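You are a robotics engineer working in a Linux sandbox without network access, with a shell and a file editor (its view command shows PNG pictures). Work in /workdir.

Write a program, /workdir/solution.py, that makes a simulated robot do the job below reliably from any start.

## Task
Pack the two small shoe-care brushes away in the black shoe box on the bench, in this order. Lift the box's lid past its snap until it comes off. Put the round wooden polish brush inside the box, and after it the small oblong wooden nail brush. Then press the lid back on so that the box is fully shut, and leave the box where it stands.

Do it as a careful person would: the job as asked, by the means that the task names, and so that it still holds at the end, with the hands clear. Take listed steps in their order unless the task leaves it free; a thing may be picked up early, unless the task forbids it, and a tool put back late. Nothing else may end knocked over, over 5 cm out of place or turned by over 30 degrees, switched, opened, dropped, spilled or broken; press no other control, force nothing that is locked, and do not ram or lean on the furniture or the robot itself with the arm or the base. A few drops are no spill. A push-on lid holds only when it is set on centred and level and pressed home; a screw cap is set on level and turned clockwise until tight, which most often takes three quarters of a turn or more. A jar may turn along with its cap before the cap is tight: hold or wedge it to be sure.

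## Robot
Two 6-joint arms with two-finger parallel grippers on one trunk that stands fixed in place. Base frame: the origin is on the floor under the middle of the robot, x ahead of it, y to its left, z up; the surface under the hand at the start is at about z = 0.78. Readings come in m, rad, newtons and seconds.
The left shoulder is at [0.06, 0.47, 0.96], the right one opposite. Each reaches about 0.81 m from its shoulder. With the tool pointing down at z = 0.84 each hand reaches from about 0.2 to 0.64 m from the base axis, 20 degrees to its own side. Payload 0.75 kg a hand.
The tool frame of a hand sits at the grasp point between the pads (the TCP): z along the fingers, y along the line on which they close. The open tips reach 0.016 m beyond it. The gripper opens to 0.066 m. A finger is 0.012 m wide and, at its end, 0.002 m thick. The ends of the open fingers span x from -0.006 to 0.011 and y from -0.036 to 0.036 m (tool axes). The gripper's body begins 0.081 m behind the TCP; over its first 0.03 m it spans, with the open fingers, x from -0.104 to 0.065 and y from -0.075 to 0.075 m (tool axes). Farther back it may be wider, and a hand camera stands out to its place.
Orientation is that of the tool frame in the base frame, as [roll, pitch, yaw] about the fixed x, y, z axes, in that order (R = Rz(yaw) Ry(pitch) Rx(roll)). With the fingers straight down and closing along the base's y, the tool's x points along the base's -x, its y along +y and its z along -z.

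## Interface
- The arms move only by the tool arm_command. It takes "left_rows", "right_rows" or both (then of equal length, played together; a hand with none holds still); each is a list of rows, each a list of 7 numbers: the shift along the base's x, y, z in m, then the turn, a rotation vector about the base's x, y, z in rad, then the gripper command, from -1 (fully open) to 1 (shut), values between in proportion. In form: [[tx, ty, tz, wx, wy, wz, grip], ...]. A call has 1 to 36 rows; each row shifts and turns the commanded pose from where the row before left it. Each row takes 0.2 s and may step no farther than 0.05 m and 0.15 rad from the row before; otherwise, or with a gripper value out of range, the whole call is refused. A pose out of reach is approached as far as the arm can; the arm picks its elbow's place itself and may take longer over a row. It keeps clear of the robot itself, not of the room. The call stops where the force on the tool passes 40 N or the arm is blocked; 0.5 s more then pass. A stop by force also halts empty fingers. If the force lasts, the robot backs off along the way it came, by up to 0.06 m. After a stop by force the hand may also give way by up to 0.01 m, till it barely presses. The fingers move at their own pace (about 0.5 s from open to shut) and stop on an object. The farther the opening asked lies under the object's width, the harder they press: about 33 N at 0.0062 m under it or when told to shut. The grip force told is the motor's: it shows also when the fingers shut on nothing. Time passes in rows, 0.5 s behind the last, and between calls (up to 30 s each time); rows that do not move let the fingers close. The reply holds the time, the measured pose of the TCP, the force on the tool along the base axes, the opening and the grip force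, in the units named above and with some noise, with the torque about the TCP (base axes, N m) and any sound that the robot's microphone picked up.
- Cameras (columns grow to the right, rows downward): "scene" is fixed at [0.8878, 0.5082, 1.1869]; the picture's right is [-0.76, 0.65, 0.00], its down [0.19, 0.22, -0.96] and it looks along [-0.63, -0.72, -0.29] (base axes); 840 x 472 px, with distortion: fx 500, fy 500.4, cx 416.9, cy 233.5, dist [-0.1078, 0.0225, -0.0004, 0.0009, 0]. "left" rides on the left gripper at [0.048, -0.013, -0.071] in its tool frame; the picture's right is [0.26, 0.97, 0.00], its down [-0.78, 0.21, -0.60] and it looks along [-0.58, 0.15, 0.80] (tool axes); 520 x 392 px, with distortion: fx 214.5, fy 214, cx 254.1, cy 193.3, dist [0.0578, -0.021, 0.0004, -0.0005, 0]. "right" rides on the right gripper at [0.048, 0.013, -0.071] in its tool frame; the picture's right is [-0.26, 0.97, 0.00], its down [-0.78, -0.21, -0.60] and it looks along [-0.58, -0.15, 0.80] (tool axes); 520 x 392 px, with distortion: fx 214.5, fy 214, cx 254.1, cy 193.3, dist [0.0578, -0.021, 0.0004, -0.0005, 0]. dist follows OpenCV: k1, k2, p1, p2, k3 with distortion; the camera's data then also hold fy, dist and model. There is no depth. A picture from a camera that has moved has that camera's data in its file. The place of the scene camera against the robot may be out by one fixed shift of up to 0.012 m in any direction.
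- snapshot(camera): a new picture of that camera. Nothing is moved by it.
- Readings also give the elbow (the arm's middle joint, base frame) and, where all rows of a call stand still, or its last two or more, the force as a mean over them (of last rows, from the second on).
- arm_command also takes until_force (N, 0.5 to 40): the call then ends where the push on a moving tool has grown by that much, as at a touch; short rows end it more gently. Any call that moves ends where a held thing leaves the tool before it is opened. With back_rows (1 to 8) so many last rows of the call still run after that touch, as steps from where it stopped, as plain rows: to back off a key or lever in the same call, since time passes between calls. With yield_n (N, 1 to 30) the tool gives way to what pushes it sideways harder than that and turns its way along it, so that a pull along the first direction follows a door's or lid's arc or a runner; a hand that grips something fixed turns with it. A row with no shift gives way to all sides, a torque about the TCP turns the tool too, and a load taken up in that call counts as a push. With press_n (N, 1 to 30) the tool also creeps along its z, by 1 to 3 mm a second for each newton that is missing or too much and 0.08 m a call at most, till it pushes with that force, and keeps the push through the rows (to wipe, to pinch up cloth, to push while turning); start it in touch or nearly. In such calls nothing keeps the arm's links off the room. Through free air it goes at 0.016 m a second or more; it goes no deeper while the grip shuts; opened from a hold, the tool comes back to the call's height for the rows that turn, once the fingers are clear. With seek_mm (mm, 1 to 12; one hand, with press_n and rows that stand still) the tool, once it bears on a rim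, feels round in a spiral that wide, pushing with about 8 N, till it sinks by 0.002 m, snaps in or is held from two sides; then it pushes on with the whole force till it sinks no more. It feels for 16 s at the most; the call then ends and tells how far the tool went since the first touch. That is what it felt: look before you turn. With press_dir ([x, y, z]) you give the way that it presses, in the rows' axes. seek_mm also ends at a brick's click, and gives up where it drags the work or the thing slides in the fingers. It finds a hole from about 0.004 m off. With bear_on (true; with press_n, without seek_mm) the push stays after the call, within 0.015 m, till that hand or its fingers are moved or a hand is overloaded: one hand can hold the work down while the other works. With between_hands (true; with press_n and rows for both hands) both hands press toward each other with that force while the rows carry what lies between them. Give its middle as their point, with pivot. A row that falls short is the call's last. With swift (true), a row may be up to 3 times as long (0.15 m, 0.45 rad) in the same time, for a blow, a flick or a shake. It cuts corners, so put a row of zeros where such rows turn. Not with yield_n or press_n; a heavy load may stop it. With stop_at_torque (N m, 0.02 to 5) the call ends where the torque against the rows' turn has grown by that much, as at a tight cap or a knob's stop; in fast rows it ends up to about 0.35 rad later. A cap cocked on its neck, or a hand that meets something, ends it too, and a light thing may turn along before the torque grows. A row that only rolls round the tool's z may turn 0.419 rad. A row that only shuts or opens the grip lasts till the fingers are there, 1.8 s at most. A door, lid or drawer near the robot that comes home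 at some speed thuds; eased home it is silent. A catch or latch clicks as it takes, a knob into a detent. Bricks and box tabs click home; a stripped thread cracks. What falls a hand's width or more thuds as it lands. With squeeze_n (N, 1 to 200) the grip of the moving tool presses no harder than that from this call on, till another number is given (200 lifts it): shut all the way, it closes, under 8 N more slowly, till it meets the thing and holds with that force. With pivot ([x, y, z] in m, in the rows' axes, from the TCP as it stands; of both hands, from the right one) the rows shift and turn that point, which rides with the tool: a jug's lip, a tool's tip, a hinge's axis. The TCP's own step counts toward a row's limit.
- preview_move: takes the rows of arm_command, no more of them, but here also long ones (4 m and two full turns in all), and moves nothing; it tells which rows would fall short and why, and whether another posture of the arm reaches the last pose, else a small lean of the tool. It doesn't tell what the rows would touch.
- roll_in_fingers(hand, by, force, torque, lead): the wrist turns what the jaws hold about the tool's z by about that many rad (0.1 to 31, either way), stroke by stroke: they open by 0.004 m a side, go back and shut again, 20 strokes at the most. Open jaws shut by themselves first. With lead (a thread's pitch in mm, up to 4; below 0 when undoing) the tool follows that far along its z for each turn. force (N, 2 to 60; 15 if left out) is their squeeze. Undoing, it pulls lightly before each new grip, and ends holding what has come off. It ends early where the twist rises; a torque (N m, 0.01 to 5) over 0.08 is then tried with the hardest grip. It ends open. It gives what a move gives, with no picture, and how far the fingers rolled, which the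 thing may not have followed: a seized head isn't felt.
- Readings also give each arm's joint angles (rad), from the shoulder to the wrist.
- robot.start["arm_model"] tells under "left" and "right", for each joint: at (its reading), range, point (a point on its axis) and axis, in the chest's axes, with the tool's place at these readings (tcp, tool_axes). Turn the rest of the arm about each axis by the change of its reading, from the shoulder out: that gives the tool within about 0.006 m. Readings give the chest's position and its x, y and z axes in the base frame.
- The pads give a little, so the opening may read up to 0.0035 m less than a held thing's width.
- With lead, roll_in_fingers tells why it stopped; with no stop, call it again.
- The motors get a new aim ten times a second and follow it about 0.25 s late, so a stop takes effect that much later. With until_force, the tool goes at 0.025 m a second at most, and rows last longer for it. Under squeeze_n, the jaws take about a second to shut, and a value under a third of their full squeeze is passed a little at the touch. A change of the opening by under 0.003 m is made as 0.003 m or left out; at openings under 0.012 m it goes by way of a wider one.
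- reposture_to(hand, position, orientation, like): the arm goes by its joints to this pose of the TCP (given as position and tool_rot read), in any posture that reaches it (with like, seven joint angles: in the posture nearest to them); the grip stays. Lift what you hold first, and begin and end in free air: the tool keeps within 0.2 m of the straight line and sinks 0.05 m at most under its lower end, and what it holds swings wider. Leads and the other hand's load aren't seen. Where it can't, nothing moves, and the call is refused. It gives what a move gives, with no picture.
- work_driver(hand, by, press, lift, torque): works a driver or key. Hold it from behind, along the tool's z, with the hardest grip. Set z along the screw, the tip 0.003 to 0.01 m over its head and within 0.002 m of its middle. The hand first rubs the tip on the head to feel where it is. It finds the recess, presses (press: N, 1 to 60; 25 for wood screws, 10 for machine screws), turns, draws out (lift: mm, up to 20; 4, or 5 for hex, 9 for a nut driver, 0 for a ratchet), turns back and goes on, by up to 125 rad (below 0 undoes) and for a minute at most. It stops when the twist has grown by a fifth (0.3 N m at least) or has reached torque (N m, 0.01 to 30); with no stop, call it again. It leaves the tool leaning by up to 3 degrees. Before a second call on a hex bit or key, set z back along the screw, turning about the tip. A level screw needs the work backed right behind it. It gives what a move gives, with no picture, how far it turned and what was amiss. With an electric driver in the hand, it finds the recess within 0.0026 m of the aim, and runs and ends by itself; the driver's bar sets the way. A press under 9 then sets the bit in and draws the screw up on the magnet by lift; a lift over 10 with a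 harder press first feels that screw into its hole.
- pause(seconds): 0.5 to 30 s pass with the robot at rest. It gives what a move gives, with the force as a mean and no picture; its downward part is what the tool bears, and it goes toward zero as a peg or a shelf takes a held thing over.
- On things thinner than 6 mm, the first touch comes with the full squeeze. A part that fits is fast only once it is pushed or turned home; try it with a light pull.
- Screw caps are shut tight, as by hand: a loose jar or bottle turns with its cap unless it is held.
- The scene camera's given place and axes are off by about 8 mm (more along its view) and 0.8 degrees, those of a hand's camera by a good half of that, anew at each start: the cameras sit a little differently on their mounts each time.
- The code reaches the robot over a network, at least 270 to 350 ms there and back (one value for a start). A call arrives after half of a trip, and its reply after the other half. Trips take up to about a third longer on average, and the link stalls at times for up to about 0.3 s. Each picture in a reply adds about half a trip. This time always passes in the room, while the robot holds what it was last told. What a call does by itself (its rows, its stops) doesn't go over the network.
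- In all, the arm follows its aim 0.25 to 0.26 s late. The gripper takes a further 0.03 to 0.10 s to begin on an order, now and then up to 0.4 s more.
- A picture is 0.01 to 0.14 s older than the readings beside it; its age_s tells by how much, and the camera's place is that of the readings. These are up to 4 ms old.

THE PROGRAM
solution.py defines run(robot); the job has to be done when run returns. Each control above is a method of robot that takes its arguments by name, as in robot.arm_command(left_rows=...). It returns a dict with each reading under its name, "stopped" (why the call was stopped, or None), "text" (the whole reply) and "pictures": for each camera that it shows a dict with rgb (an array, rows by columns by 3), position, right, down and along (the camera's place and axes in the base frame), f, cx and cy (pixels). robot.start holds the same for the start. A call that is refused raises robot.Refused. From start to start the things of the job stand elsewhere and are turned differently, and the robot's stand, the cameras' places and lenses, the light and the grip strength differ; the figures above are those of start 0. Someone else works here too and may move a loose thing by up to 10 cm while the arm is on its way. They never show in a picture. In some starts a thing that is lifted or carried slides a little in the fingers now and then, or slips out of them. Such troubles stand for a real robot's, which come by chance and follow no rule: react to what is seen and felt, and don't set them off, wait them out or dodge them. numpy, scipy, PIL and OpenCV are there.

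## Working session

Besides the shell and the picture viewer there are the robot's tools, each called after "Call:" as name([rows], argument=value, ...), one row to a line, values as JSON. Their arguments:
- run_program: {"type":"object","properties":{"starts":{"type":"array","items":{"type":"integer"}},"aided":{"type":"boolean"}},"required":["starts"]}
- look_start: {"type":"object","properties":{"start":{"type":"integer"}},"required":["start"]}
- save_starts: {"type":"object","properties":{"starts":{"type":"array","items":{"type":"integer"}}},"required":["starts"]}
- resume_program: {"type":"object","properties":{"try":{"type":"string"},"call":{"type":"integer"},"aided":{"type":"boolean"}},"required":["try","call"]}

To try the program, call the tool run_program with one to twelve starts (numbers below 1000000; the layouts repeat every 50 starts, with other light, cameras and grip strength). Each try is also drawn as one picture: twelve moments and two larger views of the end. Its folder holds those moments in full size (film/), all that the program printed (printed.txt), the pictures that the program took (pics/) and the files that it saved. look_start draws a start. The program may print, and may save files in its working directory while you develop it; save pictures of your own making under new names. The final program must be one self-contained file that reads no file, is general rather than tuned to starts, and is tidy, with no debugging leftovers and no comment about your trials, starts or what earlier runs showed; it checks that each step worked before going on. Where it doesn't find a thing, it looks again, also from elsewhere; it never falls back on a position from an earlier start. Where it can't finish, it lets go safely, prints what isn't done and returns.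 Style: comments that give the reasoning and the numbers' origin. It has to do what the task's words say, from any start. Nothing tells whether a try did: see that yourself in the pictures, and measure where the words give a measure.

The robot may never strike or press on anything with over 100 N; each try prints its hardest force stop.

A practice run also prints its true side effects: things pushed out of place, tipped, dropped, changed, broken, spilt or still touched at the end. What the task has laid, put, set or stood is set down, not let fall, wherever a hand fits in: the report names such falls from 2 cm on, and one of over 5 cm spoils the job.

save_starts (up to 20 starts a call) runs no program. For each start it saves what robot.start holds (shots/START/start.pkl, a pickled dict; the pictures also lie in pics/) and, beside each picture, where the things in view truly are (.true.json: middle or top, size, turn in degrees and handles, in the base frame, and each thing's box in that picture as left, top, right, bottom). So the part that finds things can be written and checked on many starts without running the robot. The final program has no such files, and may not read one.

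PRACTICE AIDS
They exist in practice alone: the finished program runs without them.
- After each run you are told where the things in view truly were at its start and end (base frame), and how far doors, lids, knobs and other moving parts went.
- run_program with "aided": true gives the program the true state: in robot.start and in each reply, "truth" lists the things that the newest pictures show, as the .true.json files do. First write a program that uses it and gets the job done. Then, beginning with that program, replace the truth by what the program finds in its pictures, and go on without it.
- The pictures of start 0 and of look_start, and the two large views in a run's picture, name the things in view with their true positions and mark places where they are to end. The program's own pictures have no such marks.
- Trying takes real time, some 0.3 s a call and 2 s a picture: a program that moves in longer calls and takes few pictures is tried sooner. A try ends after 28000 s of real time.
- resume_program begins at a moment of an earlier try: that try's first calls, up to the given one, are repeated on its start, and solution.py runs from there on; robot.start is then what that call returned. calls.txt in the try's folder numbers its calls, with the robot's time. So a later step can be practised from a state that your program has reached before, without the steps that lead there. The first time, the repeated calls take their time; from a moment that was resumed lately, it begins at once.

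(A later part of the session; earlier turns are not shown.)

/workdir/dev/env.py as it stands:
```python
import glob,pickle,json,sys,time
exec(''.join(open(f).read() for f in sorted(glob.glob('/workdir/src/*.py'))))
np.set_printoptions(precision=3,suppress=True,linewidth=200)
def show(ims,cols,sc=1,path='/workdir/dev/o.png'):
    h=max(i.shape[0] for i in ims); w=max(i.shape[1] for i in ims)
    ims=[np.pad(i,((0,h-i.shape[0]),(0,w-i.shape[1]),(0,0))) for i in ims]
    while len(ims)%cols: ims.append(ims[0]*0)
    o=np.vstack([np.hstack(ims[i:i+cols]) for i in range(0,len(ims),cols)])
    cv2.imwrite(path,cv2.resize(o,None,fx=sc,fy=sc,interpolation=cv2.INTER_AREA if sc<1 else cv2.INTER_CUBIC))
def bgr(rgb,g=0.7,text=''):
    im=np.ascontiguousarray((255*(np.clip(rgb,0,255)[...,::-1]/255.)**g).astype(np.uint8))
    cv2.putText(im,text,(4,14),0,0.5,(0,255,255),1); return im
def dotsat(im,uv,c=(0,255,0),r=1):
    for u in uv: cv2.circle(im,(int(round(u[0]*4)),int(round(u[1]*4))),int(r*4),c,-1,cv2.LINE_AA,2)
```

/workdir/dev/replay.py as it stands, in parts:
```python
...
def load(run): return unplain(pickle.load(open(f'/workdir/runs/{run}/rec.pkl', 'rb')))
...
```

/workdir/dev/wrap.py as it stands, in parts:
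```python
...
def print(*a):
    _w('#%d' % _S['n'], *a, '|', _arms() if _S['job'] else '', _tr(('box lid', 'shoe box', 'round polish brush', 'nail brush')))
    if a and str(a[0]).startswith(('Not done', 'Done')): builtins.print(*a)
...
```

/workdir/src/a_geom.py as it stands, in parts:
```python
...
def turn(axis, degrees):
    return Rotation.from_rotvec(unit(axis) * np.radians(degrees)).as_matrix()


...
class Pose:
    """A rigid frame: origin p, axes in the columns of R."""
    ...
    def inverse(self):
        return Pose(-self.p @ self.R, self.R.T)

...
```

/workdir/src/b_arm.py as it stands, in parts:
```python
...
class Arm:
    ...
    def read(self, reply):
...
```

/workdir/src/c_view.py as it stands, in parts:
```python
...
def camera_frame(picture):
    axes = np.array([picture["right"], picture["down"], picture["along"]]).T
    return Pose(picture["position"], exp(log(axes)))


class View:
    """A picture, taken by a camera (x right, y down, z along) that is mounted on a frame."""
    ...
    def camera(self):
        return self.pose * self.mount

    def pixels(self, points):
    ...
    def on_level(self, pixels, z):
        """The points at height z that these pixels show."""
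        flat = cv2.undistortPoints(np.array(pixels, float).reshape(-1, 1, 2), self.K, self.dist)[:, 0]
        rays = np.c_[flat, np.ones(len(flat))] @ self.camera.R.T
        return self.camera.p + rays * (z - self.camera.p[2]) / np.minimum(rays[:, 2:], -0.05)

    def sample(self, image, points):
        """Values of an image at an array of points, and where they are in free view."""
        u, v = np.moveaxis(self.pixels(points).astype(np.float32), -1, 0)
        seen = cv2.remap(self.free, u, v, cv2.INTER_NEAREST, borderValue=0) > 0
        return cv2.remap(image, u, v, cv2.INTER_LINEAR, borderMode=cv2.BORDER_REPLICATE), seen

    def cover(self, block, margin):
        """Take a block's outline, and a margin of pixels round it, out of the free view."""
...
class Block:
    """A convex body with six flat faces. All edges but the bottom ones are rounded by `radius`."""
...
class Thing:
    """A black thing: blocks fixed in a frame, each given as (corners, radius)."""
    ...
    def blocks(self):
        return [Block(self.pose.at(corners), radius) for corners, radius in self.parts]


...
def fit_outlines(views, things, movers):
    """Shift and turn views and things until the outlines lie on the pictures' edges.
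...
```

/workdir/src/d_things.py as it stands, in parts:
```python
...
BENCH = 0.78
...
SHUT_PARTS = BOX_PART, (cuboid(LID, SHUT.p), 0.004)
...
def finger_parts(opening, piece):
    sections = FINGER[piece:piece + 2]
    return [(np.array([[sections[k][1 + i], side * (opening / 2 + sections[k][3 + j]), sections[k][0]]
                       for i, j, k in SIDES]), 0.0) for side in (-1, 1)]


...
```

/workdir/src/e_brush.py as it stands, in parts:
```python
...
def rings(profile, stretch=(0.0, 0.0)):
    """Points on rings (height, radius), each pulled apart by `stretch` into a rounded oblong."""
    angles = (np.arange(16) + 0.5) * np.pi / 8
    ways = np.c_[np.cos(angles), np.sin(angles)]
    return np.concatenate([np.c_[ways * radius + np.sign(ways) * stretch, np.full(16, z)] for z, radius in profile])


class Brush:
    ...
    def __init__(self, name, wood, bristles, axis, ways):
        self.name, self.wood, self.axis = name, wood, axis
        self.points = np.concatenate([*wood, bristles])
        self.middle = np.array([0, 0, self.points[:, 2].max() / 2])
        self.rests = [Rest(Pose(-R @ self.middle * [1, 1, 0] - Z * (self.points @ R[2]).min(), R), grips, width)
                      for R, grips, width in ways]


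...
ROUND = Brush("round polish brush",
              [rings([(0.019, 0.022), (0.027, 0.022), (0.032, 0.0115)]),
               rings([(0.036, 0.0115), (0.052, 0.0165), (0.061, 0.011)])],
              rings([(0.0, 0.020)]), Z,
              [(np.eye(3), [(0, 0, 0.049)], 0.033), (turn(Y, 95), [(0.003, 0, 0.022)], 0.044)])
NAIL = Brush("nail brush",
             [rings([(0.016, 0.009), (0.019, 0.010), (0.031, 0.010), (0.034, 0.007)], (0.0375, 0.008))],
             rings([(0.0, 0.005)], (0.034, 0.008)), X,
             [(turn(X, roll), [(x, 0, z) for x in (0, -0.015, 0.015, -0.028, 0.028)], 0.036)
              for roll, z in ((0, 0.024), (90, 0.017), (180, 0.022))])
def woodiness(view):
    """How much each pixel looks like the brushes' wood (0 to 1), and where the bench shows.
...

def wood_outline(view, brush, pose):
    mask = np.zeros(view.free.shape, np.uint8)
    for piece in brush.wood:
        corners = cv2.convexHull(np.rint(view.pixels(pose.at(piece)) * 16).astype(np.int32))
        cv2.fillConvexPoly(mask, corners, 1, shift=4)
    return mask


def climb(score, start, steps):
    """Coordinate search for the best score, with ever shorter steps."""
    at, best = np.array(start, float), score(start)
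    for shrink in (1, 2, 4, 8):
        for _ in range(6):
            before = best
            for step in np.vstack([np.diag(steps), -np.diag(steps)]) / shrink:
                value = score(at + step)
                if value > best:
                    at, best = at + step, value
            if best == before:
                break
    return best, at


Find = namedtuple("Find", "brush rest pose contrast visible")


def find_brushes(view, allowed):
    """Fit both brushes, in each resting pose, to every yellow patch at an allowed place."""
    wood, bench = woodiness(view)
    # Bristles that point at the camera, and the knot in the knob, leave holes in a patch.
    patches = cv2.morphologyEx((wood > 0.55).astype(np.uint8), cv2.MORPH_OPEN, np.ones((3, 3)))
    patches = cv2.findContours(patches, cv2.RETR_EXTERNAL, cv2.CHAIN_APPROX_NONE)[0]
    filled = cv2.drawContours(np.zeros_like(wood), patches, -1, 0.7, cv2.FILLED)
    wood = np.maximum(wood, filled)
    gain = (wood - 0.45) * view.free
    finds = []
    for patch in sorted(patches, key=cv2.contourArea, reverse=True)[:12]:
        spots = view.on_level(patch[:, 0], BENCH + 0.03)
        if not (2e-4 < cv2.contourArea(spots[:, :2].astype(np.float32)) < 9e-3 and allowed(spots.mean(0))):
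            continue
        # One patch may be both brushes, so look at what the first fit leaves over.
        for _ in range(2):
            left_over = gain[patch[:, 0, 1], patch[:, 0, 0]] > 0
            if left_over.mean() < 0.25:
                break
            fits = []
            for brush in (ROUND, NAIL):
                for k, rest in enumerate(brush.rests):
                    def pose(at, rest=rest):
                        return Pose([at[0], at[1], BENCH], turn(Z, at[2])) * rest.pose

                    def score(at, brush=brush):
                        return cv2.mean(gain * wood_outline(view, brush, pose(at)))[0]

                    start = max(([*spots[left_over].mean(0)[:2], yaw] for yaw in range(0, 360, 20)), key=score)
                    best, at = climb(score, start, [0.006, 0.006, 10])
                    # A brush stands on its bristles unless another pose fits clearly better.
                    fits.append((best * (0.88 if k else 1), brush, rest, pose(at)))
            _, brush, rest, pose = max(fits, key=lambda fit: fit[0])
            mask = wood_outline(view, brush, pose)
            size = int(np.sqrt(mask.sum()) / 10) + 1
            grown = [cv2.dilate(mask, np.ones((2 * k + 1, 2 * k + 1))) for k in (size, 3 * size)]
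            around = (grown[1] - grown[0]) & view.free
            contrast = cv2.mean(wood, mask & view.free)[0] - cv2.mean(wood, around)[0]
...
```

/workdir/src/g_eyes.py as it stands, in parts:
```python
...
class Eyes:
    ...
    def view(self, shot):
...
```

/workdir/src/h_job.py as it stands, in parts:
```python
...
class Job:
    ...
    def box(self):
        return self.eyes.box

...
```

View /workdir/dev/o.png

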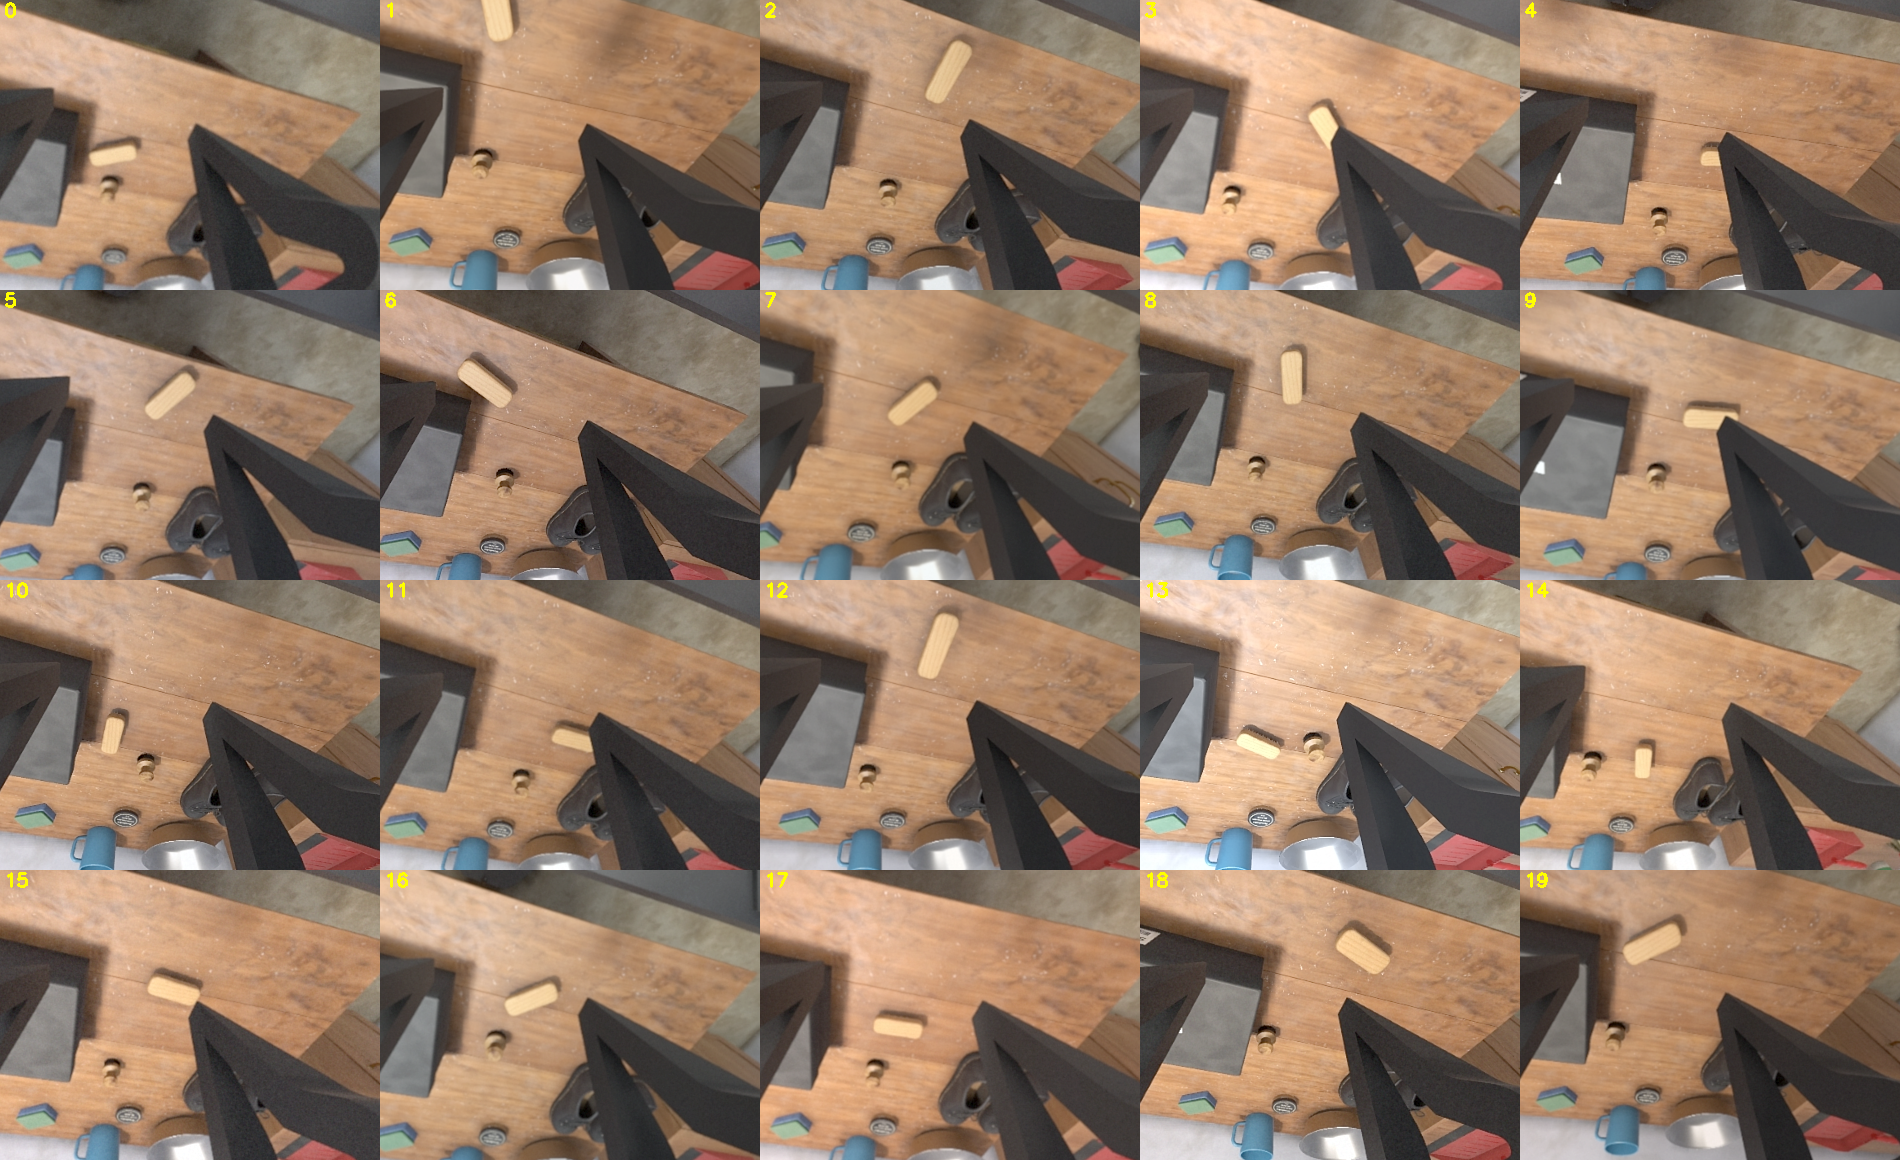

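```bash
cd /workdir; python3 - <<'E'
s=open('src/e_brush.py').read()
s=s.replace('''        self.name, self.wood, self.axis = name, wood, axis
''','''        self.name, self.wood, self.bristles, self.axis = name, wood, bristles, axis
''')
s=s.replace("rings([(0.0, 0.020)]), Z,","rings([(0.0, 0.020), (0.019, 0.019)]), Z,")
s=s.replace("rings([(0.0, 0.005)], (0.034, 0.008)), X,","rings([(0.0, 0.005), (0.015, 0.005)], (0.034, 0.008)), X,")
a=s.index("def wood_outline("); b=s.index("def climb(")
s=s[:a]+'''def silhouette(view, brush, pose):
    """Masks of the brush's wood and of its bristles, as far as the wood leaves them in view."""
    wood, bristles = np.zeros((2, *view.free.shape), np.uint8)
    pieces = [(piece, 1) for piece in brush.wood] + [(brush.bristles, 0)]
    # From the far piece to the near one, so that each covers what lies behind it.
    for piece, is_wood in sorted(pieces, key=lambda it: -np.linalg.norm(pose.at(it[0].mean(0)) - view.camera.p)):
        corners = cv2.convexHull(np.rint(view.pixels(pose.at(piece)) * 16).astype(np.int32))
        cv2.fillConvexPoly(wood, corners, is_wood, shift=4)
        cv2.fillConvexPoly(bristles, corners, 1 - is_wood, shift=4)
    return wood, bristles


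def total(image, mask):
    return cv2.mean(image, mask)[0] * cv2.countNonZero(mask)


'''+s[b:]
a=s.index("Find = namedtuple(")
s=s[:a]+'''Find = namedtuple("Find", "brush rest pose contrast visible")


def middle_of(find):
    return find.pose.at(find.brush.middle)


def find_brushes(view, allowed):
    """Fit both brushes, in each resting pose, to every yellow patch at an allowed place."""
    wood, bench = woodiness(view)
    # The knot in the knob leaves a hole in its patch.
    patches = cv2.morphologyEx((wood > 0.55).astype(np.uint8), cv2.MORPH_OPEN, np.ones((3, 3)))
    patches = cv2.findContours(patches, cv2.RETR_EXTERNAL, cv2.CHAIN_APPROX_NONE)[0]
    wood = np.maximum(wood, cv2.drawContours(np.zeros_like(wood), patches, -1, 0.7, cv2.FILLED))
    # A pixel speaks for wood, or for black bristles, when it is about half way to looking so.
    for_wood, for_bristles = (wood - 0.45) * view.free, (0.6 - view.brown) * view.free
    finds = []
    for patch in sorted(patches, key=cv2.contourArea, reverse=True)[:12]:
        spots = view.on_level(patch[:, 0], BENCH + 0.03)
        if not (2e-4 < cv2.contourArea(spots[:, :2].astype(np.float32)) < 9e-3 and allowed(spots.mean(0))):
            continue
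        # One patch may be both brushes, so look at what the first fit leaves over.
        for _ in range(2):
            left_over = for_wood[patch[:, 0, 1], patch[:, 0, 0]] > 0
            if left_over.mean() < 0.25:
                break
            fits = []
            for brush in (ROUND, NAIL):
                for k, rest in enumerate(brush.rests):
                    def pose(at, rest=rest):
                        return Pose([at[0], at[1], BENCH], turn(Z, at[2])) * rest.pose

                    def score(at, brush=brush):
                        return sum(map(total, (for_wood, for_bristles), silhouette(view, brush, pose(at))))

                    start = max(([*spots[left_over].mean(0)[:2], yaw] for yaw in range(0, 360, 20)), key=score)
                    best, at = climb(score, start, [0.006, 0.006, 10])
                    # A brush stands on its bristles unless another pose fits clearly better.
                    fits.append((best * (0.88 if k else 1), brush, rest, pose(at)))
            _, brush, rest, pose = max(fits, key=lambda fit: fit[0])
            own, bristles = silhouette(view, brush, pose)
            size = int(np.sqrt(own.sum()) / 10) + 1
            grown = [cv2.dilate(own | bristles, np.ones((2 * k + 1, 2 * k + 1))) for k in (size, 3 * size)]
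            around = (grown[1] - grown[0]) & view.free
            contrast = cv2.mean(wood, own & view.free)[0] - cv2.mean(wood, around)[0]
            visible = view.sample(wood, pose.at(np.concatenate(brush.wood))[None])[1].mean()
            # A shoe's insole is as yellow, but has no bench round it.
            if contrast > 0.3 and cv2.mean(bench.astype(np.uint8), around)[0] > 0.4:
                finds.append(Find(brush, rest, pose, contrast, visible))
            for_wood[grown[0] > 0] = 0
    return finds
'''
open('src/e_brush.py','w').write(s)
E
cat dev/v8.py | head -40; python3 - <<'E'
import pickle
t,sh=pickle.load(open('/workdir/runs/012_start0/shots.pkl','rb'))
print(type(t), type(sh), len(sh)); print(t if not isinstance(t,list) else t[0]); s=sh[0]; print(type(s), [type(x) for x in s] if isinstance(s,(list,tuple)) else s.keys())
E
```

```text
exec(open('/workdir/dev/env.py').read())
ims=[]
for st in (0,2,6,7,10,13):
    truth,shots=pickle.load(open(f'runs/012_start{st}/shots.pkl','rb'))
    b=truth['shoe box']; box=Thing(Pose([*b['centre'][:2],BENCH],turn(Z,b['yaw']+90)),*SHUT_PARTS)
    s=[s for s in shots if s['side']=='left' and s['tag']=='nail'][0]
    mount,sh=fit_mount(s['pic'],Pose(*s['reading']).inverse()*camera_frame(s['pic']),.066)
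    for s in shots:
        if s['side']!='left' or s['tag']=='x': continue
        v=hand_view(s['pic'],Pose(*s['reading']),mount,s['opening'])
        fit_outlines([v],[box],{v:[.007]*3+[.045]*3})
        t=time.time(); F=find_brushes(v,lambda p:.2<p[0]<.78 and -.1<p[1]<.45); t=time.time()-t
        o=''
        im=bgr(v.rgb,text=s['tag'])
        for f in F:
            T=truth[f.brush.name]; d=f.pose.at(f.brush.middle)-T['centre']
            o+=' | %s %s c%.2f v%.2f'%(f.brush.name[:1]+('' if f.pose.R[2,2]>.9 else '~'),np.round(d[:2]*1000),f.contrast,f.visible)
            if f.brush is NAIL: o+=' y%.0f'%((np.degrees(np.arctan2(f.pose.R[1,0],f.pose.R[0,0]))-T['yaw']+90)%180-90)
            cv2.drawContours(im,cv2.findContours(wood_outline(v,f.brush,f.pose),0,1)[0],-1,(0,255,0) if f.contrast>.5 else (0,0,255),1)
        print(st,'%-7s %.1fs'%(s['tag'],t),o)
        if st in(6,13): ims.append(im[:290])
show(ims,3,1.1)
<class 'dict'> <class 'list'> 14
{'shoe box': {'name': 'shoe box', 'centre': [0.51, -0.1, 0.838], 'size': [0.311, 0.191, 0.116], 'yaw': -90.0, 'tilt': 0, 'foot_top_z': [0.78, 0.896]}, 'round polish brush': {'name': 'round polish brush', 'centre': [0.572, 0.146, 0.811], 'size': [0.044, 0.044, 0.062], 'yaw': 137.0, 'tilt': 0, 'foot_top_z': [0.78, 0.842]}, 'nail brush': {'name': 'nail brush', 'centre': [0.475, 0.135, 0.797], 'size': [0.095, 0.036, 0.034], 'yaw': 118.0, 'tilt': 0, 'foot_top_z': [0.78, 0.814]}, 'box lid': {'name': 'box lid', 'centre': [0.51, -0.1, 0.882], 'size': [0.319, 0.199, 0.036], 'yaw': -90.0, 'tilt': 0, 'foot_top_z': [0.864, 0.9]}}
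<class 'dict'> dict_keys(['tag', 'side', 'pic', 'reply', 'reading', 'opening'])
```

```bash
cd /workdir; cat > dev/v8.py <<'E'
exec(open('/workdir/dev/env.py').read())
ims=[]
def hand_view(pic,pose,mount,opening):
    v=View(pic,pose,mount)
    for piece in (0,1):
        for c,*_ in finger_parts(opening,piece): v.cover(Block(pose.at(c)),3)
    return v
for st in (0,2,6,7,10,13):
    truth,shots=pickle.load(open(f'runs/012_start{st}/shots.pkl','rb'))
    b=truth['shoe box']; box=Thing(Pose([*b['centre'][:2],BENCH],turn(Z,b['yaw']+90)),*SHUT_PARTS)
    s=[s for s in shots if s['side']=='left' and s['tag']=='nail'][0]
    given=Pose(*s['reading']).inverse()*camera_frame(s['pic'])
    v=View(s['pic'],Pose(given.p),Pose(R=given.R)); fit_outlines([v],[Thing(Pose(),*finger_parts(.066,0))],{v:np.diag([.005]*3+[.007]*3)}); mount=v.camera
    for s in shots:
        if s['side']!='left' or s['tag']=='x': continue
        v=hand_view(s['pic'],Pose(*s['reading']),mount,s['opening'])
        fit_outlines([v],[box],{v:np.diag([.007]*3+[.045]*3)})
        for b in box.blocks(): v.cover(b,3)
        t=time.time(); F=find_brushes(v,lambda p:.2<p[0]<.78 and -.1<p[1]<.45); t=time.time()-t
        o=''
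        im=bgr(v.rgb,text=s['tag'])
        for f in F:
            T=truth[f.brush.name]; d=f.pose.at(f.brush.middle)-T['centre']
            o+=' | %s %s c%.2f v%.2f'%(f.brush.name[:1]+('' if f.pose.R[2,2]>.9 else '~'),np.round(d[:2]*1000),f.contrast,f.visible)
            if f.brush is NAIL: o+=' y%.0f'%((np.degrees(np.arctan2(f.pose.R[1,0],f.pose.R[0,0]))-T['yaw']+90)%180-90)
            for m,c in zip(silhouette(v,f.brush,f.pose),((0,255,0),(255,0,255))): cv2.drawContours(im,cv2.findContours(m.copy(),0,1)[0],-1,c,1)
        print(st,'%-7s %.1fs'%(s['tag'],t),o)
        if st in(6,13): ims.append(im[:290])
show(ims,4,1.0)
E
python3 dev/v8.py
```

```text
0 survey  0.8s  | n [ 3. -2.] c0.87 v0.50 y-0 | r [ 4. -3.] c0.59 v1.00
0 survey2 0.4s  | n [ 0. -2.] c0.94 v1.00 y-0 | r [-1. -1.] c0.50 v0.65
0 round   0.2s  | r [ 2. -0.] c0.71 v1.00
0 round2  0.2s  | r [ 2. -0.] c0.69 v1.00
0 nail    0.4s  | n [-1. -1.] c0.92 v0.94 y-2 | r [-1. -4.] c0.66 v0.17
0 nail2   0.2s  | n [ 4. -8.] c0.85 v0.64 y-0
2 survey  0.5s  | n [3. 0.] c0.92 v0.50 y-0 | r [ 7. -3.] c0.50 v1.00
2 survey2 0.2s  | r [-0. -2.] c0.61 v1.00
2 round   0.2s  | r [ 2. -1.] c0.58 v1.00
2 round2  0.2s  | r [ 1. -1.] c0.51 v1.00
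2 nail    0.3s  | n [ 1. -6.] c0.93 v1.00 y-3 | r [ 19. -20.] c0.49 v1.00
2 nail2   0.4s  | n [ 1. -0.] c0.92 v1.00 y1 | r [19. -2.] c0.46 v1.00
6 survey  0.9s  | n [2. 2.] c0.86 v1.00 y-2 | r [ 8. -5.] c0.56 v1.00
6 survey2 0.4s  | r [-5. -3.] c0.60 v0.96
6 round   0.2s  | r [6. 1.] c0.76 v1.00
6 round2  0.2s  | r [6. 2.] c0.65 v1.00
6 nail    0.2s  | n [1. 1.] c0.89 v1.00 y-5
6 nail2   0.2s  | n [ 1. 20.] c0.93 v1.00 y-3
7 survey  0.3s  | n [ 0. -1.] c0.91 v1.00 y2 | r [3. 1.] c0.65 v1.00
7 survey2 0.4s  | n [ 5. -3.] c0.91 v0.75 y2 | r [4. 1.] c0.66 v1.00
7 round   0.8s  | r [ 8. -6.] c0.62 v1.00
7 round2  0.2s  | r [ 6. -4.] c0.59 v1.00
7 nail    0.4s  | n [-2.  0.] c0.93 v1.00 y0 | r [-3.  3.] c0.70 v0.91
7 nail2   0.4s  | n [ 0. -2.] c0.89 v1.00 y2 | r [-1.  2.] c0.63 v0.67
10 survey  0.5s  | n [ 0. -0.] c0.86 v0.50 y-1 | r [-2.  0.] c0.55 v1.00
10 survey2 0.3s  | n [-8. -1.] c0.87 v0.50 y0 | r [-9. -1.] c0.60 v1.00
10 round   0.2s  | r [-7.  4.] c0.54 v1.00
10 round2  0.2s  | r [-4.  4.] c0.52 v1.00
10 nail    0.3s  | n [-4.  0.] c0.91 v1.00 y0 | r [-7.  0.] c0.49 v0.47
10 nail2   0.3s  | n [-3.  1.] c0.91 v1.00 y0 | r [-2.  1.] c0.42 v0.24
13 survey  0.5s  | r [-1.  1.] c0.71 v1.00 | n [2. 1.] c0.75 v0.50 y2
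13 survey2 0.5s  | n [ 5. -2.] c0.86 v0.62 y-3 | r [-2.  0.] c0.78 v1.00
13 round   0.5s  | n [ 1. -2.] c0.82 v1.00 y2 | r [-2. -0.] c0.79 v1.00
13 round2  0.4s  | n [  5. -15.] c0.83 v0.59 y-0 | r [-2. -3.] c0.66 v1.00
13 nail    1.5s  | n [-0. -5.] c0.79 v0.94 y1 | r~ [-110. -176.] c0.42 v0.07 | r [-1. -5.] c0.61 v1.00
13 nail2   0.4s  | n [0. 1.] c0.90 v0.61 y-0 | r [-2. -3.] c0.54 v1.00
```

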